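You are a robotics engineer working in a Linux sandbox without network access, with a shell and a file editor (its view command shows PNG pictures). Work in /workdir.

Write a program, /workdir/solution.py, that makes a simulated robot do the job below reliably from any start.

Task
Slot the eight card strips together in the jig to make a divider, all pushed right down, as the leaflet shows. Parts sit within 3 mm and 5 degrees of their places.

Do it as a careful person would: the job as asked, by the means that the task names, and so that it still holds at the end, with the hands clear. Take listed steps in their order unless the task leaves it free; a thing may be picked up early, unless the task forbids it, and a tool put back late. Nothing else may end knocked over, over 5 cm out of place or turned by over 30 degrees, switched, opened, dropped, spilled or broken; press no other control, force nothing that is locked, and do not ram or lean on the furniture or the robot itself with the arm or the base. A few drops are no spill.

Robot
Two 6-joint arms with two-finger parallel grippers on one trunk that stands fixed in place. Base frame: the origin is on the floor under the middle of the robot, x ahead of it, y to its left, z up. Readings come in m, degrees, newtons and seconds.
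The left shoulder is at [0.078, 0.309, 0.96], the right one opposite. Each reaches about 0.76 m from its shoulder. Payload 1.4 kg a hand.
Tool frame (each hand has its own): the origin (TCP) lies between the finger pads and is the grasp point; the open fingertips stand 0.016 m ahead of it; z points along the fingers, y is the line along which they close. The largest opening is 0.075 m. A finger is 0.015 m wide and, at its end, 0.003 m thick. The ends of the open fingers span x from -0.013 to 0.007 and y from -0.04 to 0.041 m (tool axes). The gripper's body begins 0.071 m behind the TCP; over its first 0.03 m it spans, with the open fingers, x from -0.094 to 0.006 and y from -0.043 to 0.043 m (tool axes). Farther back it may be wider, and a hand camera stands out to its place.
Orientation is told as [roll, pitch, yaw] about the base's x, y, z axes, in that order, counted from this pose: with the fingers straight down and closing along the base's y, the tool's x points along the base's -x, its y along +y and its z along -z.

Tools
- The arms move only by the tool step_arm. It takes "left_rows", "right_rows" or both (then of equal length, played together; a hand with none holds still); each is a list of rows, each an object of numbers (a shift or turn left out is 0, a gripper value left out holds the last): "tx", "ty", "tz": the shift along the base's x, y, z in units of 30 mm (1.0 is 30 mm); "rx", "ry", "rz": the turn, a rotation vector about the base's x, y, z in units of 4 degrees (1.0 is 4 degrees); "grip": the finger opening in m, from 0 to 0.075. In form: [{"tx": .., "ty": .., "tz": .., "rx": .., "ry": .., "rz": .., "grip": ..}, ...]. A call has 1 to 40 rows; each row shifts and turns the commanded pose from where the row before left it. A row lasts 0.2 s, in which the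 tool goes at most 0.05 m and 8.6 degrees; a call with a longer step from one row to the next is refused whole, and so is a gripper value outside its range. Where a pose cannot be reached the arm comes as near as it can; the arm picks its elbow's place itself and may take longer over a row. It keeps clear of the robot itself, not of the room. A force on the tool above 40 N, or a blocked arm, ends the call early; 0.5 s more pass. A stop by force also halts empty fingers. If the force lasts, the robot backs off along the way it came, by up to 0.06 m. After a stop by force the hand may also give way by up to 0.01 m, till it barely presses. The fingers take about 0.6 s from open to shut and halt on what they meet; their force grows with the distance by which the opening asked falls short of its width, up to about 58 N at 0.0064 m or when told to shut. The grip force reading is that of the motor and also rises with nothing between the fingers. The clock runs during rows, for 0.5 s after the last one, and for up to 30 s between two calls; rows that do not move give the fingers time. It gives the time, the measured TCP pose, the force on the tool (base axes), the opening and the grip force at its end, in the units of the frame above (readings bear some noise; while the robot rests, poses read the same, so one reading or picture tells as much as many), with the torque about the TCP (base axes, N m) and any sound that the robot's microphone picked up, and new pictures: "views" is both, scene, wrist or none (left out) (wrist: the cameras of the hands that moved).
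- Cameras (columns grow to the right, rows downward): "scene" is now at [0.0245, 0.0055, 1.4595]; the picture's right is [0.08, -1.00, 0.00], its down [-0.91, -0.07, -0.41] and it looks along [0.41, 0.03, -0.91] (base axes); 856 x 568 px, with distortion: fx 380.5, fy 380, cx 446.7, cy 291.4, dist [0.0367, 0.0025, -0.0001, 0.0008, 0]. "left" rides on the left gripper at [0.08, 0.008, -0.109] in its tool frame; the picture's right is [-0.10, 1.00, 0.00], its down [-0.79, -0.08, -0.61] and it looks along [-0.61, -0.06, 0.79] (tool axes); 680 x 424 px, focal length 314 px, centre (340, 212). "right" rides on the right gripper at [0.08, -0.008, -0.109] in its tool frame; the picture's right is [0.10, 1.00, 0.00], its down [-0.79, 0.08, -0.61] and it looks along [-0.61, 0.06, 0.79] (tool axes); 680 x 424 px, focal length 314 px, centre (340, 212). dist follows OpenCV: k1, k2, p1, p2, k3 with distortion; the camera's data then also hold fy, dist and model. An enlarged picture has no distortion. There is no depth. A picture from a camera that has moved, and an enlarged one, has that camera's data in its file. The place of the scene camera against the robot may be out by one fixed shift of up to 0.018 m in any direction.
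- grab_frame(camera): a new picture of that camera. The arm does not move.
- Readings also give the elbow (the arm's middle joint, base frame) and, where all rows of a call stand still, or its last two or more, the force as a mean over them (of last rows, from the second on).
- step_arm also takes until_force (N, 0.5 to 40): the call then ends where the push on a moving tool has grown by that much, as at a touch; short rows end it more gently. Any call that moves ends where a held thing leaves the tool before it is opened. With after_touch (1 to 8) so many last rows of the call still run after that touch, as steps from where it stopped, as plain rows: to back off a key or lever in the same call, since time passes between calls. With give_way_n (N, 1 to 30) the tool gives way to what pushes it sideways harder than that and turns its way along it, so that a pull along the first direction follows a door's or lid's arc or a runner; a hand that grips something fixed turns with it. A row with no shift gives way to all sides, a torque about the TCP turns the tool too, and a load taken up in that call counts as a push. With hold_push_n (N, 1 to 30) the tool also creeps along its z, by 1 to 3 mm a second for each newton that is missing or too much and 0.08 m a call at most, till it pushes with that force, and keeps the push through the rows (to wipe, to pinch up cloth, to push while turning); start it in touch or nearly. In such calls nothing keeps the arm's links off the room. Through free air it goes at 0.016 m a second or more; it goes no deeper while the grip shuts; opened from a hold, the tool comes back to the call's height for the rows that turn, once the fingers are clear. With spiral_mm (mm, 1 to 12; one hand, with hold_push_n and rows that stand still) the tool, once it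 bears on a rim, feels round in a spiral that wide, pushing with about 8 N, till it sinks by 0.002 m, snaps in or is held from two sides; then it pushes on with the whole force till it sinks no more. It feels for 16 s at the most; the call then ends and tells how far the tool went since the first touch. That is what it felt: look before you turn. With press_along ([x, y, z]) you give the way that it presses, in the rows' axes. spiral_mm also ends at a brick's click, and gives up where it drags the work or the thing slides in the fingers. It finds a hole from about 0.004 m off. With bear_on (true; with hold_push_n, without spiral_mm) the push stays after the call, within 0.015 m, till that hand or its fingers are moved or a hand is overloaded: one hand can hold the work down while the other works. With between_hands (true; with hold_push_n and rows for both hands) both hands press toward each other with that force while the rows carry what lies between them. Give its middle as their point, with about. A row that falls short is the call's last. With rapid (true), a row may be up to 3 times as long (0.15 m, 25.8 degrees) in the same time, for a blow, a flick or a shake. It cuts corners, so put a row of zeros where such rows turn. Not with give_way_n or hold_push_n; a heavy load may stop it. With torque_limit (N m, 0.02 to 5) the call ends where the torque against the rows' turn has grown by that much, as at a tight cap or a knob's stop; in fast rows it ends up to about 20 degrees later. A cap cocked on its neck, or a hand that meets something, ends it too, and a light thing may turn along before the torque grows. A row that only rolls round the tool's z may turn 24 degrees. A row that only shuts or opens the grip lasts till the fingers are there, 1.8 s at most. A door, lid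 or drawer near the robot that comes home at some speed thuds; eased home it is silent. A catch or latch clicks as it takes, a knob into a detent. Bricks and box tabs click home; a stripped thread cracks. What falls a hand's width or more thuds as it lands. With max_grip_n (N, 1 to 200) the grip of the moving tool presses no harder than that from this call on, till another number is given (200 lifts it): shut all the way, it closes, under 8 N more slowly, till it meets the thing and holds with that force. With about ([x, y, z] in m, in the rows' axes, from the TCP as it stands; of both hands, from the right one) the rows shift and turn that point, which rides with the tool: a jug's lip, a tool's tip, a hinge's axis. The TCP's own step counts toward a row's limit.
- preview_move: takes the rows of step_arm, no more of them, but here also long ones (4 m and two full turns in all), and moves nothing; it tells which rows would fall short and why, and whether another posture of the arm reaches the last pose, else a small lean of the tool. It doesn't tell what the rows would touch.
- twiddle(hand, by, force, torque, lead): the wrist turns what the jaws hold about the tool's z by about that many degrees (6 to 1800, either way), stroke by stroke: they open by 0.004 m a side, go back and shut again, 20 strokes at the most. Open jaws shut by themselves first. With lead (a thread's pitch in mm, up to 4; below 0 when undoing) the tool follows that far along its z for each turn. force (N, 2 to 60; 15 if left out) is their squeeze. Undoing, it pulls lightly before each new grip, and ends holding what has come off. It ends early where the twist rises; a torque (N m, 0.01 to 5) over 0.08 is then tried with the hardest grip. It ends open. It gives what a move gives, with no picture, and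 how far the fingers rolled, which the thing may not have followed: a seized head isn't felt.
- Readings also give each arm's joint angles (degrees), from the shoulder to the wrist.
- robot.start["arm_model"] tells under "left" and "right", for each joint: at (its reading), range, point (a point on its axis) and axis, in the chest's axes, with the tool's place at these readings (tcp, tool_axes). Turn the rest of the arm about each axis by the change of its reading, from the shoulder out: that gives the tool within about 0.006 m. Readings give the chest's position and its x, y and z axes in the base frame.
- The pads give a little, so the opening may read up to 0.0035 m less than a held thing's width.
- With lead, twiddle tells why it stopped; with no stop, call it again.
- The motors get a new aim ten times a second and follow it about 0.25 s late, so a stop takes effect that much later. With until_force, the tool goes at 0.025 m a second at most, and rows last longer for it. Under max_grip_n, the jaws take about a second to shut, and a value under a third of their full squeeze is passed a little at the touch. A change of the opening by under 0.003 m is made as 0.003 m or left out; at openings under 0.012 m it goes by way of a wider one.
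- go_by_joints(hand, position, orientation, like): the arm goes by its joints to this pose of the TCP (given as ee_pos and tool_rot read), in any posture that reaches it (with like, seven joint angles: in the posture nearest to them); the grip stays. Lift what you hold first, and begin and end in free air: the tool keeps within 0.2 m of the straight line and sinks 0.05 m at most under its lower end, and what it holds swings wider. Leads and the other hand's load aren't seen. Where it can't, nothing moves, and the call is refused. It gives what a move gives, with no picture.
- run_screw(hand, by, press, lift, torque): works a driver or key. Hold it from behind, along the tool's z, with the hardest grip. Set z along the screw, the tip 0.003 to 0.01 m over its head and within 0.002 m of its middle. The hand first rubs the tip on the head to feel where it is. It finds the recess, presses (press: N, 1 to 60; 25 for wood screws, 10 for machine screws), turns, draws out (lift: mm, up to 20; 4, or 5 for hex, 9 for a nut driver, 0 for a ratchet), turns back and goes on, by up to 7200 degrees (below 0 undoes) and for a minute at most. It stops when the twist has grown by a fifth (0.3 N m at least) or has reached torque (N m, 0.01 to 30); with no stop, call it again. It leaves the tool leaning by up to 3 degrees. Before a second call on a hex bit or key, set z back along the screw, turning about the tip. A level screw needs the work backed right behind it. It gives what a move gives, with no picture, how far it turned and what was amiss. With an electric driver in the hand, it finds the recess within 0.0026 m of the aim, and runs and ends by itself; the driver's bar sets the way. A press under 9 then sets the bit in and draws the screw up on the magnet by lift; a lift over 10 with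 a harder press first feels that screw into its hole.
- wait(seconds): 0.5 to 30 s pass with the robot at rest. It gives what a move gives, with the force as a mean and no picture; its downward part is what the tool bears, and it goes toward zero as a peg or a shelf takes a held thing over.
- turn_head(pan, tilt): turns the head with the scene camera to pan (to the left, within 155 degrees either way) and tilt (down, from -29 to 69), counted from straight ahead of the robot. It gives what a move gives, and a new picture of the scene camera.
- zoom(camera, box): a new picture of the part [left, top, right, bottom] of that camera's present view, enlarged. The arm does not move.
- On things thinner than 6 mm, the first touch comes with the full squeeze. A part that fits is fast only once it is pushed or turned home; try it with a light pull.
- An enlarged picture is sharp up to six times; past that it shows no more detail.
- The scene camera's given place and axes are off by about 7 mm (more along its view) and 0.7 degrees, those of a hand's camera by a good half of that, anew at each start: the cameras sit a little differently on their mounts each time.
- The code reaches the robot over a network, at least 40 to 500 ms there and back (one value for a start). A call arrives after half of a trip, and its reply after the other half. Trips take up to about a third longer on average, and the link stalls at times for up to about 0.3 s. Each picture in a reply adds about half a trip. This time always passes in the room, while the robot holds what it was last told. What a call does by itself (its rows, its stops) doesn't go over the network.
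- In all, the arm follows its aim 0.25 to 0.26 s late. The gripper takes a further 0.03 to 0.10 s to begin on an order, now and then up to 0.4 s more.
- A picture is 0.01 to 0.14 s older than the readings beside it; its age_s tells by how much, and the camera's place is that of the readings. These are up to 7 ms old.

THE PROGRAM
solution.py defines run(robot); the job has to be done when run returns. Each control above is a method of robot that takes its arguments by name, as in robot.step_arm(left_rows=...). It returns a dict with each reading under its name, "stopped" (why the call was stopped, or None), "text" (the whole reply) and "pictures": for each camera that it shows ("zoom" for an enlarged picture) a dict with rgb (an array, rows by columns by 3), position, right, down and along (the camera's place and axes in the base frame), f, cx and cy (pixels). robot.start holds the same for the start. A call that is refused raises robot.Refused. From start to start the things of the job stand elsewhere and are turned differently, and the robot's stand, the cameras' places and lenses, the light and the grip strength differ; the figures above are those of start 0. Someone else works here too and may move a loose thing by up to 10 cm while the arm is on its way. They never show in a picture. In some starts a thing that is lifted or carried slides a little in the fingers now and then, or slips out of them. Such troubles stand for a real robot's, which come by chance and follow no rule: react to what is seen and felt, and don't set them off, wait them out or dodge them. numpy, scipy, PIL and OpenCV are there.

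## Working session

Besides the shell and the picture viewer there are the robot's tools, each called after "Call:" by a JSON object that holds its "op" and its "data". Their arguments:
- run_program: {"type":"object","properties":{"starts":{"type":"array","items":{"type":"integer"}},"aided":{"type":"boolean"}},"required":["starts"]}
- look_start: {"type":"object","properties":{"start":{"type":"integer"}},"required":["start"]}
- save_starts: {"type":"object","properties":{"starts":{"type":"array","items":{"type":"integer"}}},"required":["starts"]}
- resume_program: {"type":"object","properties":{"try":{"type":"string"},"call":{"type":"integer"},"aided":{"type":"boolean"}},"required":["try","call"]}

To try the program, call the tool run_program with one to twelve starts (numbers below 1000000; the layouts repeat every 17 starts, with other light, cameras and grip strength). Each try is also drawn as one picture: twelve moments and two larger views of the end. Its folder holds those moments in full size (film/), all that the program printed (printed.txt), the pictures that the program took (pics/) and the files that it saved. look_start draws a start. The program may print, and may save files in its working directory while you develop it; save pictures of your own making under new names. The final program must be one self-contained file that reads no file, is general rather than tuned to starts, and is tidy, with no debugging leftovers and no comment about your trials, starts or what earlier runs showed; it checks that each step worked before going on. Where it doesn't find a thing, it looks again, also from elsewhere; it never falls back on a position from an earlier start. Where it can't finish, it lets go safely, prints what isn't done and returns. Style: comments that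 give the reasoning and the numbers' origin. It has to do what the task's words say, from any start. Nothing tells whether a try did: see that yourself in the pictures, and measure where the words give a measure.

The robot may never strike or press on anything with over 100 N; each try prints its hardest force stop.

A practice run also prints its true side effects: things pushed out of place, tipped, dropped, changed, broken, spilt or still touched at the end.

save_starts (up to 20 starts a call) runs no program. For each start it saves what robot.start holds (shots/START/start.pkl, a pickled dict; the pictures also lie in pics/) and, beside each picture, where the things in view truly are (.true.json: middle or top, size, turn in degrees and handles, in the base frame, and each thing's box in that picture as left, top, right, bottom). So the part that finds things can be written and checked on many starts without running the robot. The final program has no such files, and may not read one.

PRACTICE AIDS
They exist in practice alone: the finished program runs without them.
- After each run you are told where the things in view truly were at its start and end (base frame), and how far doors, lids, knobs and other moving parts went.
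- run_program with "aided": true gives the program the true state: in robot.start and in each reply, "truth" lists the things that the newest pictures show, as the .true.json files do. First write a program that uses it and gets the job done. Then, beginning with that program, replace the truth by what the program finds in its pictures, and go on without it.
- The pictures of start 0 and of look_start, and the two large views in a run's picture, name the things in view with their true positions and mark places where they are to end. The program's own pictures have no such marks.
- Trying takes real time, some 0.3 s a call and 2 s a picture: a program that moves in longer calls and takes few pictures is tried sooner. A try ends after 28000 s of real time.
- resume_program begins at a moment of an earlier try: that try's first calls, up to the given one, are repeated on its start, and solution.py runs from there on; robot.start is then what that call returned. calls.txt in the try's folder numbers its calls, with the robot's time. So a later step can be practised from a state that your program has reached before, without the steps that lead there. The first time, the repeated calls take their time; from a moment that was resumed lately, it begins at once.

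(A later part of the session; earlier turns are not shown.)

```bash
cd /workdir && cat src/p4_arm.py
```

```text
# ---------------------------------------------------------------------------------------------------
# The arms
# ---------------------------------------------------------------------------------------------------

DOWN = np.diag([-1.0, 1.0, -1.0])   # the tool's axes with the fingers straight down, closing along y
JOINTS = [0, 1, 3, 4, 5, 6]         # of the seven listed joints, one stands still
# Friction holds each joint till its aim is about this many degrees off: up to a centimetre at the tool.
PLAY = np.array([0.45, 1.3, 1.0, 0.85, 0.7, 0.75])
# Swinging the aims to and fro by about the play hardly moves a joint that is right, and draws a wrong one
# in, to about 1 mm at the tool. The signs are those with which the joints go down together.
SWING = np.array([0.48, 1.5, -1.15, 0.95, 0.75, 0.8])
FULL_SWING, FADING_SWING = [1.1, 1.1, -1.1, -1.1], [0.95, 0.95, -0.8, -0.8, 0.0]
# Degrees from each joint's end within which it is better not planned: the elbow's last 28 reach only 3 cm
# farther, and a wrist near its end may stay degrees short of its aim.
RESERVE = np.array([10.0, 10.0, 28.0, 18.0, 10.0, 10.0])
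CLEAR = TABLE + 0.095               # 2 cm over the strips that stand in the jig


class Chain:
    """Kinematics of an arm: a swivel, three parallel pitch joints, then the wrist's yaw and roll."""

    def __init__(self, model, chest):
        self.q0 = np.array(model['at'])[JOINTS]
        self.lo, self.hi = np.array(model['range'], float)[JOINTS].T
        self.lo[2] = 10.0       # a straighter elbow reaches only 2 mm farther
        self.point = P = np.array(model['point'])[JOINTS] + chest
        self.axis = A = unit(np.array(model['axis'])[JOINTS])
        R = Rotation.from_matrix(np.array(model['tool_axes']).T).as_matrix()
        self.T0 = pose(R, np.array(model['tcp']) + chest)
        # In its upright plane the arm is three links: upper arm, forearm, and on to where yaw and roll cross.
        out = np.cross(A[1], Z)
        wrist = P[5] + A[5] * ((P[4] - P[5]) @ A[5])
        flat = np.array([[(p - P[0]) @ out, p[2]] for p in (P[1], P[2], P[3], wrist)])
        links = np.diff(flat, axis=0)
        self.shoulder, self.length = flat[0], np.linalg.norm(links, axis=1)
        self.bend = np.degrees(np.arctan2(links[:, 0], links[:, 1])) - np.cumsum(self.q0[1:4])
        self.wrist = R.T @ (wrist - self.T0[:3, 3])
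        self.signs = np.sign([A[0, 2], 1, 1, 1, A[4] @ out, A[5] @ R[:, 2]])
        self.zero = np.zeros(6)
        self.zero = wrap(self.q0 - self.ik(self.T0))

    def links(self, q):
        """How each joint's link has moved from the model's posture."""
        T, result = np.eye(4), []
        for R, p in zip(Rotation.from_rotvec(self.axis * (q - self.q0)[:, None], degrees=True).as_matrix(), self.point):
            T = T @ pose(R, p - R @ p)
            result.append(T)
        return result

    def fk(self, q):
        return self.links(q)[-1] @ self.T0

    def ik(self, T):
        """The joint angles for tool poses (..., 4, 4); NaN where the arm is too short."""
        R, z = T[..., :3, :3], T[..., :3, 2]
        wrist = T[..., :3, 3] + R @ self.wrist
        dx, dy = wrist[..., 0] - self.point[0, 0], wrist[..., 1] - self.point[0, 1]
        swivel = np.arctan2(dy, dx)
        c, s = np.cos(swivel), np.sin(swivel)
        side = np.stack([-s, c, 0 * c], -1)
        hand = np.arctan2(z[..., 0] * c + z[..., 1] * s, z[..., 2]) % (2 * np.pi)
        a, b, h = self.length
        out = np.hypot(dx, dy) - self.shoulder[0] - h * np.sin(hand)
        up = wrist[..., 2] - self.shoulder[1] - h * np.cos(hand)
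        with np.errstate(invalid='ignore'):
            elbow = np.arccos((out * out + up * up - a * a - b * b) / (2 * a * b))
        upper = np.arctan2(out, up) - np.arctan2(b * np.sin(elbow), a + b * np.cos(elbow))
        pitch = np.diff(np.degrees(np.stack([upper, upper + elbow, hand], -1)) - self.bend, prepend=0)
        yaw = np.arcsin(np.clip((z * side).sum(-1), -1, 1))
        roll = np.arctan2((R[..., :, 0] * side).sum(-1), (R[..., :, 1] * side).sum(-1))
        q = np.concatenate([np.degrees(swivel)[..., None], pitch, np.degrees(np.stack([yaw, roll], -1))], -1)
        return wrap(q * self.signs + self.zero)


class Arm:
    """An arm that is told true poses of its tool, as the cameras see them.

    The true pose is taken to be that of the read joint angles plus an offset each, plus one shift for the
    head camera's misplacement. These nine errors are fitted to the sightings, near and recent ones first.
    """

    def __init__(self, robot, name):
        self.robot, self.name = robot, name
        self.chain = Chain(robot.start['arm_model'][name], np.array(robot.start['chest position']))
        self.errors, self.sightings = np.zeros(9), []
        self.tool, self.held, self.checked = Frame(np.eye(4)), None, False
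        self.fingers = [Frame(np.eye(4), self.tool, finger_shape(side)) for side in (-1, 1)]
        self.palm = Frame(np.eye(4), self.tool, [box(-94, 6, -45, 45, -100, -52, 'finger')])
        self.take_in(robot.start)
        self.aim, self.command, self.adrift = self.q, self.read, False
        self.camera = Frame(inv(self.read) @ camera_pose(robot.start['pictures'][name]), self.tool)

    def take_in(self, reply):
        R = Rotation.from_euler('xyz', reply[self.name + '_tool_rot'], degrees=True).as_matrix() @ DOWN
        self.read = pose(R, reply[self.name + '_ee_pos'])
        self.q, self.force = self.chain.ik(self.read), np.array(reply[self.name + '_wrist_force'])
        self.opening = reply[self.name + '_grip_width']
        self.tool.T = self.true_pose(self.q)
        for side, finger in zip((-1, 1), self.fingers):
            finger.T = shift(y=side * max(self.opening, 2 * MM) / 2)

    # --- True and read poses

    def true_pose(self, q):
        return shift(*self.errors[6:]) @ self.chain.fk(q + self.errors[:6])

    def joints(self, T):
        return self.chain.ik(shift(*-self.errors[6:]) @ T) - self.errors[:6]

    def margin(self, T):
        """The share of its reserve that the tightest joint has left at true poses (..., 4, 4)."""
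        q = self.joints(T)
        return np.nan_to_num((np.minimum(q - self.chain.lo, self.chain.hi - q) / RESERVE).min(-1), nan=-9.0)

    def record_sighting(self):
        """Learns from the tool's frame as a fit has just left it."""
        here = self.true_pose(self.q)
        slopes = np.c_[np.array([difference(here, self.true_pose(self.q + 0.1 * e)) / 0.1 for e in np.eye(6)]).T, np.eye(6, 3)]
        self.sightings.append((self.q, slopes, difference(here, self.tool.T) + slopes @ self.errors))
        self.calibrate(self.q)

    def calibrate(self, q):
        """Fits the errors for postures near q. Unseen, they are some 2 degrees a joint and 15 mm."""
        H, g = np.diag(1 / np.r_[[2.0] * 6, [15 * MM] * 3] ** 2), np.zeros(9)
        for age, (there, slopes, seen) in enumerate(reversed(self.sightings)):
            sd = np.r_[[MM] * 3, [np.radians(0.2)] * 3] * (0.15 + 0.7 * min(age, 2) + np.linalg.norm(q - there) / 20)
            H, g = H + slopes.T @ (slopes / sd[:, None] ** 2), g + slopes.T @ (seen / sd ** 2)
        self.errors = np.linalg.solve(H, g)
        self.tool.T = self.true_pose(self.q)

    def outline(self):
        """Rough boxes round the links, the gripper and its camera: what the arm hides from the head."""
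        links = self.chain.links(self.q + self.errors[:6])
        shoulder, elbow, wrist = (carry(links[j], self.chain.point[j]) + self.errors[6:] for j in (1, 2, 3))
        side = self.camera.T[1, 3] / MM
        bodies = [Frame(np.eye(4), self.tool, [box(-90, 6, -42, 42, -95, -58, 'finger'), box(-72, -16, -28, 28, -190, -95, 'finger'),
                                               box(70, 100, side - 14, side + 14, -135, -105, 'finger'),
                                               box(-16, 70, side / 2 - 8, side / 2 + 8, -135, -115, 'finger')])]
        # Each link: its ends, how far it stands out beyond the second, and its half thickness (mm).
        for a, b, beyond, r in ((shoulder, elbow, 42, 42), (elbow, wrist, 70, 26), (wrist, carry(self.tool.T, (-0.044, 0, -0.166)), 20, 26)):
            along = unit(b - a)
            up = unit(np.cross(along, links[2][:3, :3] @ self.chain.axis[2]))
            shape = [box(-r, np.linalg.norm(b - a) / MM + beyond, -r - 5, r + 5, -r, r, 'finger')]
            bodies.append(Frame(pose(np.c_[along, np.cross(up, along), up], a), None, shape))
        return bodies

    # --- Paths, as lists of joint angles

    def straight(self, A, B, step=0.025):
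        """Joint angles along the line between two true poses, without the first."""
        d = difference(A, B)
        n = int(max(1, np.ceil(np.linalg.norm(d[:3]) / step), np.ceil(np.degrees(np.linalg.norm(d[3:])) * 0.005 / step)))
        poses = np.array([moved(A, d * k / n) for k in range(1, n + 1)])
        if self.margin(poses).min() < min(self.margin(A), 0):
            raise Trouble(f'the {self.name} arm cannot reach along its way')
        return list(self.joints(poses))

    def curved(self, qa, qb):
        """Joint angles that change evenly from qa to qb, raised at the shoulder where the load would hang low."""
        n = int(np.ceil(max(np.linalg.norm(qb - qa) / 5, 1)))
        path = []
        for k in range(1, n + 1):
            q = qa + (qb - qa) * k / n
            while k < n and self.lowest(self.true_pose(q)) < CLEAR + 0.01:
                q[1] -= 0.3
            path.append(q)
        return path

    def lowest(self, T):
        """The height of the fingertips at tool pose T, or of the lower corners of a held strip."""
        return (ends(T @ self.held.T) if self.held else carry(T, [(0, 0, 0.018)]))[:, 2].min()

    def within_reach(self, T):
        """Pose T, drawn towards the shoulder as far as the joints need."""
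        inward = unit((self.chain.point[0] - T[:3, 3]) * [1, 1, 0])
        poses = np.array([shift(*inward * d) @ T for d in np.arange(0, 0.2, 0.005)])
        return poses[np.minimum(self.margin(poses), 0.55).argmax()]

    # --- Moves

    def send(self, rows):
        """Plays rows, 40 a call. A stop by force or by a lost strip is a Trouble."""
        for first in range(0, len(rows), 40):
            reply = self.robot.step_arm(**{self.name + '_rows': rows[first:first + 40]})
            self.take_in(reply)
            if reply['stopped']:
                # The robot has dropped the rest of the rows, and aims at about where it stands.
                self.aim, self.command, self.adrift = self.q, self.read, True
                raise Trouble(f'the {self.name} arm was stopped: {reply["stopped"]}')

    def play(self, aims, opening=None):
        """Aims at these joint angles, a row for each, or more where the step is over a row's limits."""
        rows = []
        for q in aims:
            command = self.chain.fk(q)
            d = difference(self.command, command) / np.r_[[0.03] * 3, [np.radians(4)] * 3]
            parts = int(np.ceil(max(np.linalg.norm(d[:3]) / 1.6, np.linalg.norm(d[3:]) / 2.1, 1)))
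            rows += [dict(zip(('tx', 'ty', 'tz', 'rx', 'ry', 'rz'), (d / parts).tolist())) for _ in range(parts)]
            self.command, self.aim = command, q
        if opening is not None:
            rows[0]['grip'] = opening
        self.send(rows)

    def follow(self, path, opening=None):
        """Goes through joint angles to within a few mm: each joint is aimed ahead by its play, and that lead
        is taken off at the end, since a joint that is left loaded creeps on."""
        Q = np.array([self.q] + path)
        aims = list(Q[1:] + PLAY * np.clip(np.diff(Q, axis=0) * len(path) / 0.12, -1, 1))
        self.play(aims + [aims[-1]] * 2 + [Q[-1]], opening)

    def line(self, goal, step=0.025):
        self.follow(self.straight(self.true_pose(self.aim), goal, step))

    def creep(self, goal, step=2 * MM):
        """Goes slowly and straight to a pose, swinging the aims so that friction neither holds it off its
        line nor takes up a push."""
        path = self.straight(self.true_pose(self.aim), goal, step)
        swings = FULL_SWING * int(np.ceil(len(path) / len(FULL_SWING))) + FADING_SWING
        path += [path[-1]] * (len(swings) - len(path))
        self.play([q + SWING * swing for q, swing in zip(path, swings)])

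    def settle(self, goal, tolerance=1.5 * MM):
        """In free air: creeps to a pose till points a strip's end away from the tool are within tolerance
        sideways. What is still missed is put down, in part, to the robot's aim not being where it was thought."""
        for _ in range(4):
            self.creep(goal, 4 * MM)
            miss = difference(self.chain.fk(self.aim), self.read)
            gain = 1.0 if self.adrift else 1.5 * MM / max(np.linalg.norm(miss[:3]), 4 * MM)
            self.command, self.adrift = moved(self.command, gain * miss), False
            if np.linalg.norm(miss[:2]) + abs(miss[5]) * HALF_LENGTH * MM < tolerance and abs(miss[2]) < 4 * MM:
                break
        note('settle', miss, _)

    def travel(self, goal, opening=None):
        """Goes to a pose by way of places over the start and the goal and 3 cm nearer the robot, which keeps
        a carried strip clear of the stands and of the leaflet behind them."""
        def via(T):
            return self.within_reach(shift(x=-0.03, z=max(CLEAR + 0.015 - self.lowest(T), 0)) @ T)
        here = self.tool.T
        path = self.straight(here, via(here))
        self.calibrate(self.joints(via(goal)))
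        path += self.curved(path[-1], self.joints(via(goal))) + self.straight(via(goal), goal)
        self.follow(path, opening)
        if self.adrift:
            self.settle(goal, 3 * MM)

    def park(self):
        """Out at the side and high, where the arm hides nothing from the head and is out of the other's way."""
        goal = pose(DOWN, (0.25, 0.43 * np.sign(self.chain.point[0, 1]), 1.0))
        if np.linalg.norm(self.tool.T[:3, 3] - goal[:3, 3]) > 0.05:
            self.travel(goal)

    def grip(self, opening):
        self.send([{'grip': opening}, {'tx': 0.0}])
```

```bash
cd /workdir && sed -n 1,330p src/p5_job.py
```

```text
# ---------------------------------------------------------------------------------------------------
# Choosing grips
# ---------------------------------------------------------------------------------------------------

ENDS = np.array([np.eye(4), level(0, 0, 0, 180)])   # strips and stands look the same turned end for end
OPEN = 0.04         # the fingers fit between a rack's strips, 44 mm apart, and round a rail of the jig


def grip_pose(lean, offset):
    """The tool in a strip's frame: 8 mm under its upper edge, so that 20 mm of the pads hold it, and leaning
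    along the strip towards the camera's side. Upright fingers stand 8 mm off the middle between two slots."""
    return pose(turn(Y, -lean) @ DOWN, np.array([-offset - 8 * (1 - lean / 35), 0, HEIGHT - 8]) * MM)


# Leaning lengthens the reach; past 45 degrees the camera would come down on the strips. A grip between the
# outer slots lengthens it too, but pushes the strip in lopsidedly.
GRIPS = np.array([grip_pose(lean, offset) for lean, offset in product(range(0, 46, 5), (0, 55))])
GRIP_COSTS = np.array([(lean / 25) ** 2 + offset / 25 for lean, offset in product(range(0, 46, 5), (0, 55))])


def strain(arm, tools, rise):
    """How awkward tool poses (..., 4, 4) are, there and lifted by rise (mm): infinite at a joint's end."""
    margin = np.minimum(arm.margin(tools), arm.margin(shift(z=rise * MM) @ tools))
    roll = np.nan_to_num(arm.joints(tools)[..., 5])
    return np.where(margin < 0, np.inf, 20 * np.maximum(1 - margin, 0) ** 2 + 0.3 * (roll / 90) ** 2)


def grip_strains(arm, places, rise):
    """For strips at places (..., 4, 4): the strain from either end with each grip (..., 2, grips)."""
    return strain(arm, places[..., None, None, :, :] @ ENDS[:, None] @ GRIPS, rise)


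def transfer_costs(arm, sources, seat, jig_poses):
    """The cost (..., source, end, grip) of bringing a strip from each source to a seat, for jig poses (..., 4, 4)."""
    taking = grip_strains(arm, np.array([s.world() for s in sources]), 35)
    putting = grip_strains(arm, jig_poses @ seat.T, seat.rim + 10).min(-2)
    return taking + putting[..., None, None, :] + GRIP_COSTS


def cheapest(costs):
    index = np.unravel_index(costs.argmin(), costs.shape)
    return (costs[index], *index)


# The jig may be drawn by these (x, y, yaw) from where it stood. It is to end within 5 cm and 30 degrees.
JIG_MOVES = np.array([(r * np.cos(a), r * np.sin(a), yaw) for r in (0.018, 0.036, 0.056, 0.076) for a in np.radians(range(0, 360, 20))
                      for yaw in (-46, -38, -30, -22, -11, 0, 11, 22, 30, 38, 46)])


def out_of_place(moves):
    return (np.linalg.norm(moves[..., :2], axis=-1) > 0.044) | (abs(moves[..., 2]) > 26)


def overlap(A, B):
    """Whether two convex outlines on the table overlap."""
    return cv2.intersectConvexConvex(A[:, :2].astype(np.float32), B[:, :2].astype(np.float32))[0] > 0


# ---------------------------------------------------------------------------------------------------
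# Keeping track of where things are
# ---------------------------------------------------------------------------------------------------

# How far off things may be: standard deviations in their own axes (mm, degrees).
STAND_DOUBT = (4, 4, 0, 0, 0, 1.5)
# A seated strip may lean by 3 degrees in its slots; in a rack it is free to shift along itself, too.
SEATED_DOUBTS = dict(jig=(0.6, 0.4, 0.2, 1.2, 0.05, 0.15), rack=(2, 0.4, 0.2, 1.5, 0.05, 0.3))
RISEN_DOUBT = (0.6, 0.4, 4, 1.2, 1.5, 0.15)
HELD_DOUBT, SLID_DOUBT = (0.7, 0.4, 0.7, 0.6, 0.5, 0.4), (8, 0.4, 8, 0.6, 8, 0.4)
# The tool's, with the pixels to search: after a short move, at another stand, and when it was never seen.
TOOL_DOUBTS = [((1.5, 1.5, 1.5, 0.4, 0.4, 0.4), 20), ((6, 6, 6, 1.5, 1.5, 1.5), 50), ((14, 14, 14, 3, 3, 3), 90)]
PANS, TILT = (0, 20, -20), 58       # each of these poses of the head shows all that the arms can reach


class Table:
    """The jig and the racks, with their strips, in the frame of the head's camera once that is set level."""

    def __init__(self, robot):
        self.robot, self.stands = robot, {}
        self.pan = self.head = self.overview = self.front = None

    def zoom(self, stand):
        """The head's enlarged view of a stand and of what may hang over it."""
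        pixels = self.overview.project(carry(stand.T, stand.corners(0.012, (0.0, 0.12))))
        lo = np.clip(pixels.min(0), 0, self.overview.size - 50)
        hi = np.clip(pixels.max(0), lo + 50, self.overview.size)
        return View(self.robot.zoom(camera='scene', box=[int(v) for v in (*lo, *hi)])['pictures']['zoom'], self.head)

    def survey(self):
        """Finds the stands and which seats hold strips, turning the head if need be. The arms must be parked."""
        for pan in sorted(PANS, key=lambda pan: pan != self.pan):
            turned = pan != self.pan
            if turned:
                picture = self.robot.turn_head(pan=pan, tilt=TILT)['pictures']['scene']
                self.pan, self.head = None, Frame(camera_pose(picture))
            else:
                picture = self.robot.grab_frame(camera='scene')['pictures']['scene']
            self.overview = View(picture, self.head)
            maps = colour_maps(self.overview)
            sights = {name: self.find(name, maps, turned) for name in ('jig', 'blue', 'grey')}
            if all(sights.values()):
                break
        else:
            raise Trouble('not found: ' + ', '.join(f'the {name} stand' for name in sights if not sights[name]))
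        if turned:
            self.set_level(list(sights.values()))
        self.pan, self.front = pan, front_edge(maps, self.stands['jig'].T)
        for name, sight in sights.items():
            self.census(self.stands[name], sight.view)
        note('survey', [Edges(Sight(s.view, s.bodies[0].bodies(), ())) for s in sights.values()], self)

    def find(self, name, maps, tilted):
        """Looks for a stand where it was and where the colours suggest it; returns its enlarged sight, or None.
        While the head's camera is not set level, the stand may seem tilted."""
        stand = self.stands.get(name)
        places = [level(x, y, TABLE, yaw + quarter) for x, y, yaw in likely_places(maps, name) for quarter in (0, 90)]
        if stand:
            # Of the two ways round that look alike, the one nearer to how it stood keeps its seats' order.
            places = [stand.T] + [T @ ENDS[int(T[:2, 0] @ stand.T[:2, 0] < 0)] for T in places]
        else:
            stand = Stand(name, np.eye(4))
            for seat in stand.seats if name != 'jig' else ():
                seat.fill()
        results, last = [], stand.T
        for rank, stand.T in enumerate(places):
            edges, = fit([Sight(self.overview, stand.bodies(), ())], {stand: (15, 15, 10 * tilted, 0.3 * tilted, 0.3 * tilted, 6)}, (20, 8, 4))
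            results.append((likeness(edges, stand) - 0.03 * rank, stand.T))
        for _, stand.T in sorted(results, key=lambda result: -result[0])[:3]:
            sight = Sight(self.zoom(stand), stand.bodies(), ())
            edges, = fit([sight], {stand: (3, 3, 8 * tilted, 0.7 * tilted, 0.7 * tilted, 1)}, (20, 8, 4))
            note('find', name, ' '.join('%.2f' % r[0] for r in results), '%.2f' % likeness(edges, stand))
            if likeness(edges, stand) > 0.6:
                self.stands[name] = stand
                return sight
        stand.T = last
        return None

    def set_level(self, sights):
        """The stands' fitted feet span the table's plane; the head's camera is put right by that."""
        feet = np.vstack([carry(s.T, s.corners()) for s in self.stands.values()])
        middle = feet.mean(0)
        normal = np.linalg.svd(feet - middle)[2][2]
        righting = shift(*middle[:2], TABLE) @ twist(np.r_[0, 0, 0, np.cross(normal * np.sign(normal[2]), Z)]) @ shift(*-middle)
        self.head.T = righting @ self.head.T
        for stand in self.stands.values():
            stand.T = on_table(righting @ stand.T)
        fit(sights, {self.head: (3, 3, 3, 0.3, 0.3, 0.3), **{s: (3, 3, 0, 0, 0, 0.5) for s in self.stands.values()}}, (12, 8, 4), 0)

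    def census(self, stand, view):
        """Tries a strip in each seat in turn, and keeps those that the picture confirms: over 0.85 of the
        edges of one that is there, up to 0.5 of one that isn't. A doubtful seat stays as it was."""
        for seat in stand.seats:
            needed = 0.55 if seat.strip else 0.7
            seat.fill()
            edges = fit([Sight(view, stand.bodies(), ())], {seat.strip: seated_doubt(stand)}, (10, 6, 4), 0)
            note('census', stand, seat, tally(edges, seat.strip)[0])
            if tally(edges, seat.strip)[0] < needed:
                seat.strip = None

    def look(self, arm, stand, far=False):
        """Finds a stand in the head's view, the tool against it in the hand's view, and the strips in both."""
        picture = self.robot.grab_frame(camera=arm.name)['pictures'][arm.name]
        hand, head = View(picture, arm.camera), self.zoom(stand)
        note('before', self, arm, stand, far)
        held, seated = [arm.held] if arm.held else [], stand.bodies()[1:]
        bodies, others = stand.bodies() + arm.fingers + held, [s for s in self.stands.values() if s is not stand]
        sights = [Sight(hand, bodies, [arm.palm] + others), Sight(head, bodies, arm.outline() + others)]
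        if not arm.sightings:
            fit([only(sights[0], arm.fingers)], {arm.camera: (3, 3, 3, 0.4, 0.4, 0.4)}, (24, 8, 4))
        free = {stand: STAND_DOUBT, arm.tool: None, **dict.fromkeys(seated, seated_doubt(stand)), **dict.fromkeys(held, HELD_DOUBT)}
        if len(arm.sightings) < 4:
            free[arm.camera] = (1, 1, 1, 0.2, 0.2, 0.2)
        known = poses_of(free)
        expected = {**known, **{strip: strip.rest for strip in seated + held}}

        edges = fit([only(sights[1], stand.bodies())], {stand: STAND_DOUBT}, (30, 8))
        if likeness(edges[0], stand) < 0.55:
            note('lost', edges, stand)
            restore(known)
            raise Trouble(f'the {stand.name} stand is not where it was')

        # A wider search for the tool has to win by a margin, since rows of slots also match a slot off.
        start, results = poses_of(free), []
        for rank, (free[arm.tool], reach) in enumerate(TOOL_DOUBTS):
            restore(start)
            fit([only(sights[0], stand.bodies())], {arm.tool: free[arm.tool]}, (reach, 12, 4))
            edges = fit(sights, free, (10, 6, 4), 0, expected)
            results.append((support(edges) - 5 * rank, edges, poses_of(free), free[arm.tool]))
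            _, edges, best, free[arm.tool] = max(results, key=lambda result: result[0])
            share = tally(edges[:1], *stand.bodies())[0]
            if share > 0.7 and rank >= (far if arm.sightings else 2):
                break
        note('tool', [(r[0], tally(r[1][:1], *stand.bodies())[0]) for r in results])
        restore(best)
        if share < 0.5:
            note('lost', edges, stand)
            restore(known)
            raise Trouble(f'the {arm.name} hand does not see the {stand.name} stand')

        # Only the strip's face tells whether it has slid, and that takes some hundred points on its edges.
        if tally(edges[1:], *held)[1] > 110:
            # Its long edges settle the height and the slant first, then its slots and ends the rest.
            for doubt in (SLID_DOUBT, (12, 0, 0.5, 0, 0.5, 0)):
                fit([only(sight, held) for sight in sights], {arm.held: doubt}, (70, 10, 4))
            slid = fit(sights, {**free, arm.held: SLID_DOUBT}, (6, 4), 0, expected)
            note('slid', support(slid) - support(edges), arm, tally(slid[1:], *held))
            if support(slid) > support(edges) + 15:
                arm.held.rest, edges = arm.held.T, slid
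            else:
                restore(best)
                if tally(edges[1:], *held)[1] > 160:
                    arm.held.rest = arm.held.T
        share, count = tally(edges[1:], *held)
        arm.checked = count > 110 and share > 0.7
        note('look', edges, arm, stand)
        arm.record_sighting()
        return edges


def seated_doubt(stand):
    return SEATED_DOUBTS['jig' if stand.name == 'jig' else 'rack']


def rise_of(seat, sights):
    """How far (mm) the higher end of the strip in a seat stands over its place."""
    seated = seat.strip.T
    fit([only(sight, [seat.strip]) for sight in sights], {seat.strip: RISEN_DOUBT}, (20, 6, 4), 500, {seat.strip: seat.T})
    rise, seat.strip.T = seat.miss(seat.strip)[:, 2].max() / MM, seated
    return rise


def poses_of(frames):
    return {frame: frame.T for frame in frames}


def restore(poses):
    for frame, T in poses.items():
        frame.T = T


def only(sight, bodies):
    """The sight with just these bodies looked for; its others still hide them."""
    return Sight(sight.view, bodies, list(sight.blockers) + [b for b in sight.bodies if b not in bodies])


def on_table(T):
    return level(*T[:2, 3], TABLE, yaw_of(T))


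# ---------------------------------------------------------------------------------------------------
# The job
# ---------------------------------------------------------------------------------------------------

class Job:
    def __init__(self, robot):
        self.table = Table(robot)
        self.arms = [Arm(robot, 'left'), Arm(robot, 'right')]
        self.drawn = np.zeros(3)    # how far the robot itself has moved the jig: x, y, yaw

    @property
    def jig(self):
        return self.table.stands['jig']

    def rack(self, kind):
        return self.table.stands['blue' if kind == LOWER else 'grey']

    def arm(self, kind):
        """Each rack is emptied by the arm on its side."""
        other = UPPER if kind == LOWER else LOWER
        return self.arms[int(self.rack(kind).T[1, 3] < self.rack(other).T[1, 3])]

    def empty_seats(self, kind):
        """The jig's empty seats of a kind, in a row from the end that is farther from the shoulder."""
        seats = [seat for seat in self.jig.seats if seat.kind == kind]
        far = [np.linalg.norm((seat.world()[:3, 3] - self.arm(kind).chain.point[0])[:2]) for seat in seats]
        turned = far[0] < far[-1] if bool(seats[0].strip) == bool(seats[-1].strip) else bool(seats[-1].strip)
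        return [seat for seat in (seats[::-1] if turned else seats) if not seat.strip]

    def make_room(self, arm):
        for other in self.arms:
            if other is not arm:
                other.park()

    def get_bearings(self, arm, stand):
        """A look at a stand from well above, which tells the arm's errors there."""
        self.make_room(arm)
        out = (stand.T[:3, 3] - arm.chain.point[0]) * [1, 1, 0]
        yaw = np.degrees(np.arctan2(out[1], out[0]))
        arm.travel(arm.within_reach(level(*stand.T[:2, 3] - 0.04 * unit(out)[:2], TABLE + 0.1, yaw) @ grip_pose(15, 0)), OPEN)
        self.table.look(arm, stand, far=True)

    # --- Taking hold and letting go

    def grasp(self, arm, stand, handle, grip, width):
        """Shuts the fingers on a strip or a rail of a stand; handle is its frame, grip the tool's pose in that."""
        def goal(rise):
            return shift(z=rise) @ handle.world() @ grip

        def look(far=False):
            note('handle', handle)
            edges = self.table.look(arm, stand, far)
            if handle.shape and tally(edges, handle)[0] < 0.4:
                raise Trouble(f'a strip is not where it was in the {stand.name} stand')
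        self.make_room(arm)
        arm.travel(arm.within_reach(goal(CLEAR - arm.lowest(goal(0)))), OPEN)
        look(far=True)
        arm.line(goal(0.012), 0.012)
        for _ in range(3):
            arm.settle(goal(0), 2 * MM)
            look()
            if np.linalg.norm(difference(arm.tool.T, goal(0))[:3]) < 2.5 * MM:
                break
        arm.grip(0.0)
        note('gripped', arm)
        # The pads give, so the opening reads a millimetre or two less than what is held.
        if not max(width - 4 * MM, 0.4 * MM) < arm.opening < width + 2 * MM:
            raise Trouble(f'the {arm.name} fingers shut to {arm.opening / MM:.1f} mm on something {width / MM:.1f} mm thick')

    def let_go(self, arm):
        """Takes the load off, so that the arm doesn't spring, then opens the fingers and rises clear."""
        if np.linalg.norm(difference(arm.chain.fk(arm.aim), arm.read)[:3]) > 4 * MM:
            arm.creep(arm.tool.T, 6 * MM)
        arm.held = None
        arm.grip(min(arm.opening + 0.02, 0.045))
        arm.line(arm.within_reach(shift(z=0.035) @ arm.tool.T), 0.012)

    def take(self, arm, seat, end, grip):
        """Grips the strip in a seat from that end, and takes it over into the hand's frame."""
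        strip = seat.strip
```

```bash
cd /workdir && sed -n 330,620p src/p5_job.py; cat dev/hook.py; cat build.sh; sed -n '/^def run/,$p' solution.py | head -60
```

```text
        strip = seat.strip
        self.grasp(arm, seat.stand, strip, end @ grip, 2.3 * MM)
        # The pads draw the strip into their middle plane; in that plane it stays where it stood.
        d = untwist(inv(strip.world() @ end @ grip) @ arm.tool.T) * [1, 0, 1, 0, 1, 0]
        seat.strip, arm.held = None, Strip(strip.kind, inv(grip @ twist(d)), arm.tool)

    def pick(self, arm, seat, end, grip):
        self.take(arm, seat, end, grip)
        arm.creep(shift(z=(seat.rim + 10) * MM) @ arm.tool.T, 4 * MM)
        if arm.opening < 0.4 * MM:
            raise Trouble(f'the {arm.name} hand has lost its strip')

    # --- Putting a strip in

    def insert(self, arm, seat):
        """Puts the held strip into a seat and lets go."""
        def goal(rise):
            return shift(z=rise * MM) @ seat.world() @ ENDS[end] @ inv(arm.held.T)
        self.make_room(arm)
        for _ in range(3):
            cost, end = cheapest(strain(arm, seat.world() @ ENDS @ inv(arm.held.T), seat.rim + 7))
            if cost == np.inf:
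                raise Trouble(f'the {arm.name} arm cannot reach the seat with this grip')
            self.show_strip(arm, seat.stand)
            arm.travel(arm.within_reach(goal((CLEAR - seat.world()[2, 3]) / MM)))
            self.table.look(arm, seat.stand, far=True)
            self.line_up(arm, seat, goal)
            if self.enter(arm, seat, goal) and self.push_home(arm, seat, goal):
                break
            arm.creep(goal(seat.rim + 10), 4 * MM)
        else:
            raise Trouble(f'a strip does not go down in the {seat.stand.name} stand')
        grip = inv(arm.held.T)
        if self.release(arm, seat) > 3:
            self.take(arm, seat, ENDS[end], grip)
            self.push_home(arm, seat, goal)
            self.release(arm, seat)

    def show_strip(self, arm, stand):
        """Holds the strip over a stand with its face towards the head, to see how it sits in the fingers."""
        x, y = (stand.T - self.table.head.T)[:2, 3]
        for aslant in (0, 25, -25):
            place = level(*stand.T[:2, 3] - 0.03 * unit((x, y)), CLEAR + 0.015, np.degrees(np.arctan2(y, x)) + 90 + aslant)
            tools = np.array([arm.within_reach(place @ end @ inv(arm.held.T)) for end in ENDS])
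            cost, end = cheapest(strain(arm, tools, 0) + np.linalg.norm(tools[:, :3, 3] - place[:3, 3], axis=1) / 0.03)
            if cost < np.inf:
                arm.travel(tools[end])
                self.table.look(arm, stand, far=True)
                note('shown', aslant, arm.checked)
                if arm.checked:
                    return

    def line_up(self, arm, seat, goal):
        """Holds the strip 7 mm over its slots, till a look confirms that it is well within their mouths."""
        for _ in range(3):
            arm.settle(goal(seat.rim + 7))
            self.table.look(arm, seat.stand)
            miss = seat.miss(arm.held)
            note('miss', miss)
            if abs(miss[:, :2]).max() < 2.5 * MM and np.ptp(miss[:, 2]) < 4 * MM:
                break
        if abs(miss[:, :2]).max() > 1.5 * MM:
            arm.settle(goal(seat.rim + 7))

    def enter(self, arm, seat, goal):
        """Lowers the strip past each gate; tells whether it got past. The soft arm trails by up to 8 mm in
        free air, and turns each further centimetre into 3 N on a strip that is caught."""
        for gate in seat.gates:
            for beyond in (16, 26):
                arm.creep(goal(gate - beyond))
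                note('down', gate - beyond, seat.miss(arm.held), arm)
                if seat.miss(arm.held)[:, 2].max() < (gate - 7) * MM:
                    break
            else:
                return False
        return True

    def push_home(self, arm, seat, goal):
        """Pushes the strip down with some 3 N, or 8 N if need be; tells whether a look shows it down."""
        for beyond in (10, 25):
            arm.creep(goal(-beyond), 4 * MM)
            note('down', -beyond, seat.miss(arm.held), arm)
            self.table.look(arm, seat.stand)
            note('miss', seat.miss(arm.held))
            if seat.miss(arm.held)[:, 2].max() < 4 * MM:
                return True
        return False

    def release(self, arm, seat):
        """Lets go of the strip in a seat and sees that it has stayed; returns how high (mm) it seems to stand."""
        seat.fill()
        self.let_go(arm)
        edges = self.table.look(arm, seat.stand)
        if tally(edges, seat.strip)[0] < 0.4:
            raise Trouble(f'the strip is not in its seat in the {seat.stand.name} stand')
        rise = rise_of(seat, [e.sight for e in edges])
        note('released', '%.2f' % tally(edges, seat.strip)[0], 'rise %.1f' % rise)
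        return rise

    def rack_place(self, arm):
        """The empty seat in its rack that is easiest for the held strip, and the tool's pose there."""
        seats = [seat for seat in self.rack(arm.held.kind).seats if not seat.strip]
        tools = np.array([seat.world() for seat in seats])[:, None] @ ENDS @ inv(arm.held.T)
        _, best, end = cheapest(strain(arm, tools, 35))
        return seats[best], tools[best, end]

    # --- Drawing the jig within reach

    def worst_cost(self, kind, jig_poses):
        """The cost of the hardest of the seats of a kind that are still empty, for jig poses (..., 4, 4)."""
        sources = self.rack(kind).filled()
        costs = [transfer_costs(self.arm(kind), sources, seat, jig_poses).min((-1, -2, -3)) for seat in self.empty_seats(kind) if sources]
        return np.max(costs + [np.zeros(jig_poses.shape[:-2])], axis=0)

    def handles(self):
        """What the jig can be held by, and how thick that is: its rails, or the topmost strips in it."""
        seats = self.jig.filled()
        if seats:
            return [seat.strip for seat in seats if seat.kind == seats[-1].kind], 2.3 * MM
        return [Frame(level(side * 98.2 * MM, 0, (48 - HEIGHT) * MM, 90), self.jig) for side in (-1, 1)], 23.5 * MM

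    def jig_pose(self, move):
        return level(*self.jig.T[:2, 3] + move[:2], TABLE, yaw_of(self.jig.T) + move[2])

    def free_moves(self):
        """The moves (x, y, yaw) of the jig on which it stays on the table, keeps clear of the racks and comes
        no nearer to the leaflet behind it than it has stood."""
        def outline(move):
            return carry(self.jig_pose(move), self.jig.corners(0.004))
        racks = [carry(rack.T, rack.corners(0.004)) for rack in map(self.rack, (LOWER, UPPER))]
        xs = np.r_[outline(np.zeros(3))[:, 0], outline(-self.drawn)[:, 0]]
        front, back = min(self.table.front - 0.02, xs.min()), xs.max() + 0.003

        def is_free(corners):
            return front <= corners[:, 0].min() and corners[:, 0].max() < back and not any(overlap(corners, r) for r in racks)
        return np.array([np.zeros(3)] + [m for m in JIG_MOVES - self.drawn if all(is_free(outline(m * part)) for part in (1, 0.6, 0.3))])

    def bring_within_reach(self, kind):
        """Draws the jig nearer or round, if that makes the hardest seats easier by more than it costs."""
        def costs(poses):
            return self.worst_cost(kind, poses) + (np.minimum(self.worst_cost(UPPER, poses), 8) if kind == LOWER else 0)
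        if costs(self.jig.T) < 2.5:
            return
        moves = self.free_moves()
        poses = np.array([self.jig_pose(move) for move in moves])
        total = costs(poses) + 2 * moves.any(1) + np.linalg.norm(moves / (0.1, 0.1, 60), axis=1) + 2 * out_of_place(moves + self.drawn)
        note('reach', kind, total[0], total.min(), moves[total.argmin()])
        for best in np.argsort(total):
            if best == 0 or total[best] == np.inf or self.draw_jig(poses[best]):
                return

    def return_jig(self):
        """Slides the jig back towards its place, if it had to be drawn far."""
        if out_of_place(self.drawn):
            moves = self.free_moves()
            moves = moves[~out_of_place(1.1 * (moves + self.drawn))]
            note('reach', 'back', 0, 0, self.drawn)
            if not any(self.draw_jig(self.jig_pose(m)) for m in sorted(moves, key=lambda m: np.linalg.norm(m / (0.1, 0.1, 60)))):
                raise Trouble('the jig cannot be slid back to its place')

    def draw_jig(self, target):
        """Slides the jig to a pose with a free hand; tells whether one can reach."""
        handles, width = self.handles()
        places = np.array([[T @ handle.T for handle in handles] for T in (self.jig.T, target)])
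        arms = [arm for arm in self.arms if not arm.held]
        cost, a, h, end, grip = cheapest(np.array([grip_strains(arm, places, 35).max(0) for arm in arms]) + GRIP_COSTS)
        if cost == np.inf:
            return False
        arm, move = arms[a], target @ inv(self.jig.T)
        self.grasp(arm, self.jig, handles[h], ENDS[end] @ GRIPS[grip], width)
        start, hold = self.jig.T, inv(arm.tool.T) @ self.jig.T
        goal = move @ arm.tool.T
        try:
            arm.creep(goal, 3 * MM)
            note('drawn', difference(arm.tool.T, goal), arm)
            # The soft arm trails by what it takes to slide the jig, about a centimetre.
            lag = np.clip(difference(arm.tool.T, goal) * [1, 1, 0, 0, 0, 1], *np.outer((-1, 1), (0.015, 0.015, 1, 1, 1, 0.08)))
            arm.creep(moved(goal, lag), 3 * MM)
            note('drawn', difference(arm.tool.T, goal), arm)
        finally:
            self.jig.T = on_table(arm.tool.T @ hold)
            self.drawn += np.r_[(self.jig.T - start)[:2, 3], wrap(yaw_of(self.jig.T) - yaw_of(start))]
        self.let_go(arm)
        self.table.look(arm, self.jig)
        return True

    # --- The whole

    def fill(self, kind):
        arm = self.arm(kind)
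        while self.empty_seats(kind):
            if not arm.held:
                sources = self.rack(kind).filled()
                if not sources:
                    raise Trouble(f'no {kind} strip is left in the rack')
                self.bring_within_reach(kind)
                cost, source, end, grip = cheapest(transfer_costs(arm, sources, self.empty_seats(kind)[0], self.jig.T))
                note('plan', kind, round(cost, 1), source, end, 'lean', grip // 2 * 5, 'offset', grip % 2)
                if cost == np.inf:
                    raise Trouble(f'the {arm.name} arm cannot reach both the rack and the seat')
                self.pick(arm, sources[source], ENDS[end], GRIPS[grip])
            self.insert(arm, self.empty_seats(kind)[0])

    def back_off(self):
        """Frees the hands of all but a strip that is still held, and lifts them clear."""
        for arm in self.arms:
            if arm.held and arm.opening < 0.4 * MM:
                arm.held = None
            rise = CLEAR - arm.lowest(arm.tool.T)
            if rise > 0.01:
                if arm.held:
                    arm.creep(arm.within_reach(shift(z=rise) @ arm.tool.T), 4 * MM)
                else:
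                    self.let_go(arm)

    def survey(self):
        for arm in self.arms:
            arm.park()
        self.table.survey()

    def carry_on(self, new_grip):
        """Does what is left of the job, from whatever state it is in. With new_grip, a strip that is in a
        hand first goes back to its rack, so that its grip and the jig's place are chosen anew."""
        self.back_off()
        self.survey()
        for kind in (UPPER, LOWER):
            arm = self.arm(kind)
            if len(arm.sightings) < 2:
                self.get_bearings(arm, self.jig)
                self.get_bearings(arm, self.rack(kind))
            if arm.held and new_grip:
                self.insert(arm, self.rack_place(arm)[0])
        self.fill(LOWER)
        self.fill(UPPER)
        self.return_jig()
        self.survey()
        if self.seated() < 8:
            raise Trouble('the last look does not show all the strips in their seats')

    def seated(self):
        return len(self.jig.filled()) if 'jig' in self.table.stands else 0

    def empty_hand(self, arm):
        """Puts a held strip back into its rack; where sight fails, it is lowered over an empty seat and left."""
        with suppress(Trouble):
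            self.back_off()
            if arm.held:
                self.insert(arm, self.rack_place(arm)[0])
        if arm.held:
            tool = arm.within_reach(self.rack_place(arm)[1])
            with suppress(Trouble):
                arm.travel(shift(z=0.04) @ tool)
                arm.creep(tool)
            self.let_go(arm)
        arm.park()

    def run(self):
        """Works on till the job is done, or five tries in a row have brought no further strip in."""
        most = failures = 0
        while failures < 5:
            try:
                self.carry_on(new_grip=failures > 1)
                return print('The divider is together: all eight strips are seen in their seats.')
            except (Trouble, self.table.robot.Refused) as trouble:
                print(f'With {self.seated()} strips in: {trouble}.')
                note('TROUBLE', trouble)
            most, failures = max(most, self.seated()), 1 if self.seated() > most else failures + 1
        for arm in self.arms:
            with suppress(Trouble, self.table.robot.Refused):
                self.empty_hand(arm)
        print(f'Not finished: {8 - self.seated()} of the eight strips are not seen in their seats in the jig.')
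        if out_of_place(self.drawn):
            print('The jig is not back in its place.')


def run(robot):
    Job(robot).run()


# ---- development hooks
exec(open('/workdir/dev/dbg2.py').read())
os.makedirs('fits',exist_ok=True)
LOG=open('log.txt','w',buffering=1); T0=time.time(); NLOOK=[0]; CALLS=[0,0.]; TRUTH=[None]; STATES=[]; SEEN={}
def say(*a): print('[%d %.0f]'%tuple(CALLS),*a,file=LOG)
def mm(a): return str(np.round(np.array(a)*1e3,1).tolist()).replace(' ','')
def true_strips():
    t=TRUTH[0] or []; jig=[x for x in t if x['name']=='divider jig']
    if not jig: return ''
    J=level(*jig[0]['centre'][:2],TABLE+PLATE*MM+HEIGHT*MM/2,jig[0]['yaw']); out=[]
    for x in t:
        if x['name']=='divider strip':
            p=carry(inv(J),x['centre'])*1e3
            seated=abs(p[2])<1.6 and abs(wrap(2*x['tilt']))<3
            if abs(p[:2]).max()<125 and not seated: out.append('(%.0f %.0f %.0f y%.0f t%.0f)'%(*p,wrap(2*(x['yaw']-jig[0]['yaw']))/2,x['tilt']))
    return ' T '+''.join(out)
def held_error(arm,stand):
    t=TRUTH[0] or []; name={'jig':'divider jig'}.get(stand.name,stand.name+' strip rack'); S=[x for x in t if x['name']==name]
    if not S or not arm.held: return ''
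    W=arm.held.world(); c=carry(W,(0,0,HEIGHT*MM/2))+np.r_[S[0]['centre'][:2]-stand.T[:2,3],0]
    x=min((x for x in t if x['name']=='divider strip'),key=lambda x:np.linalg.norm(x['centre']-c),default=None)
    if not x: return ''
    d=W[:3,:3].T@(x['centre']-c)*1e3; dt=abs(wrap(2*x['tilt']))/2-np.degrees(np.arccos(min(W[2,2],1)))
    return ' %s(%.0f %.0f %.0f t%.0f)'%('ERR' if abs(d).max()>3.5 or abs(dt)>2.5 else 'e',*d,dt)
BEF=[None]; HANDLE=[None]; CS=[]
def note(what,*a):
    if what=='survey':
        edges,tb=a
        say('survey',' '.join('%s %s %.1f %.2f;'%(n,mm(s.T[:2,3]),yaw_of(s.T),tally(edges,*s.bodies())[0]) for n,s in tb.stands.items()))
        sheet([draw(e) for e in edges],'fits/survey%d.jpg'%CALLS[0],3,640)
    elif what=='census':
        CS.append('%.2f'%a[2])
        if a[1] is a[0].seats[-1]: say('census',a[0].name,*CS); CS.clear()
    elif what=='handle': HANDLE[0]=a[0]
    elif what=='before':
        tb,arm,stand,far=a; NLOOK[0]+=1; BEF[0]=(arm.tool.T,stand.T,arm.held and arm.held.T)
        STATES.append(dict(n=NLOOK[0],call=CALLS[0],arm=arm.name,q=arm.q,errors=arm.errors,opening=arm.opening,camera=arm.camera.T,head=tb.head.T,stand=stand.name,far=far,nsight=len(arm.sightings),
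            held=arm.held and (arm.held.kind,arm.held.T),rest=arm.held and arm.held.rest,loose=[i for i,s in enumerate(stand.seats) if s.strip and s.strip is HANDLE[0]],truth=TRUTH[0],
            stands={n:(s.T,[t.strip and t.strip.T for t in s.seats]) for n,s in tb.stands.items()})); HANDLE[0]=None
    elif what=='look':
        edges,arm,stand=a; Tt,Ts,Th=BEF[0]; loose=[stand.seats[i].strip for i in STATES[-1]['loose']]
        t=lambda *b:'/'.join('%.2f(%d)'%tally([e],*b) for e in edges)
        say('look',NLOOK[0],arm.name[0],stand.name,t(*stand.bodies()),'dtool',show(difference(Tt,arm.tool.T)),'| ds',mm((stand.T-Ts)[:2,3]),'%.1f'%(yaw_of(stand.T)-yaw_of(Ts)),
            *(('| held',t(arm.held),show(inv(Th)@arm.held.T),held_error(arm,stand)) if arm.held else ()),*(('| loose',t(*loose)) if loose else ()),true_strips() if stand.name=='jig' else '')
        STATES[-1].update(tool1=arm.tool.T,stand1=stand.T,held1=arm.held and arm.held.T,camera1=arm.camera.T)
        sheet([draw(e) for e in edges],'fits/%03d.jpg'%NLOOK[0],2,856)
    elif what=='lost':
        edges,stand=a; say('LOST',NLOOK[0],'%.2f(%d)'%tally(edges,*stand.bodies()),'l%.2f'%likeness(edges[0],stand))
        sheet([draw(e) for e in edges],'fits/lost%03d.jpg'%NLOOK[0],1,856)
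    elif what=='slid':
        if a[0]>6: say('SLID' if a[0]>15 else '  slid?','%.0f'%a[0],show(inv(a[1].held.rest)@a[1].held.T),'%.2f(%d)'%a[2])
    elif what=='tool':
        if len(a[0])>2 or (len(a[0])>1 and a[0][1][0]>a[0][0][0]): say('  tool',' '.join('%.0f/%.2f'%r for r in a[0]))
    elif what=='settle': say('  settle',a[1]+1,show(a[0]))
    elif what=='gripped': say(what,a[0].opening,a[0].force,'err',a[0].errors[:6],mm(a[0].errors[6:]))
    elif what=='drawn': say(what,show(a[0]),a[1].force,a[1].opening)
    elif what=='miss': say('  miss',mm(a[0]))
    elif what=='down': say('  down %.0f'%a[0],mm(a[1]),a[2].force,'m%.2f'%a[2].margin(a[2].tool.T))
    else: say(what,*a)
class Spy:
    def __init__(s,r): s.r=r; s.start=r.start; s.Refused=r.Refused
    def __getattr__(s,n):
        def f(**k):
            out=getattr(s.r,n)(**k); CALLS[0]+=1; CALLS[1]=out.get('time',CALLS[1]) or CALLS[1]
            if out.get('truth'):
                TRUTH[0]=out['truth']
                for x in TRUTH[0]:
                    if x['name']!='divider strip':
                        p=np.r_[np.array(x['centre'][:2])*1e3,x['yaw']]; o=SEEN.setdefault(x['name'],p)
                        if np.hypot(*(p-o)[:2])>4 or abs(wrap(2*(p-o)[2]))>5: say('MOVED',x['name'],p-o); SEEN[x['name']]=p
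            if out.get('stopped') or 'out of reach' in out['text'] or 'sound' in out['text'] or 'hear' in out['text']: say('!!',n,[l for l in out['text'].split('\n') if not l.startswith(('left_','right_','chest','head','time','right joints','left joints'))])
            return out
        return f
_run=run
def run(robot):
    try: _run(Spy(robot))
    finally:
        print('real %.0f s, cpu %.0f, calls %d, robot time %.0f'%(time.time()-T0,time.process_time(),*CALLS))
        pickle.dump((dict(arm_model=robot.start['arm_model']),STATES),open('states.pkl','wb'))
#!/bin/bash
cd /workdir
cat src/p1_geometry.py src/p2_shapes.py src/p3_vision.py src/p4_arm.py src/p5_job.py dev/hook.py > solution.py
python -m py_compile solution.py && echo built
def run(robot):
    out=open('log.txt','w',buffering=1)
    for name,sg in (('left',1),('right',-1)):
        arm=Arm(robot,name)
        def watch(tag,n=3):
            s=[]
            for k in range(n+1):
                if k: arm.take_in(robot.wait(seconds=.5))
                d=difference(arm.chain.fk(arm.aim),arm.read)
                s.append('%5.1f %5.1f'%(np.hypot(*d[:2])*1e3,d[2]*1e3))
            print('%-8s'%tag,' | '.join(s),' dq',arm.q-arm.aim,file=out)
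        for q in ([-35,40,80,25,90,0],[-35,55,45,50,90,0],[-35,60,33,62,80,30],[-40,62,26,70,70,50]):
            q=np.array(q,float)*[sg,1,1,1,1,1]
            T=arm.chain.fk(q); print(name,q,T[:3,3],file=out)
            if T[2,3]<.9:
                while arm.chain.fk(q)[2,3]<.9: q[1]-=.5
                T=arm.chain.fk(q)
            arm.travel(T); watch('travel')
            for k in range(3):
                G=shift(z=-.006*(k%2)-.01)@T
                arm.creep(G,4*MM); watch('creep')
        arm.park()
    r=robot.grab_frame(camera='left'); print(list(r))
```

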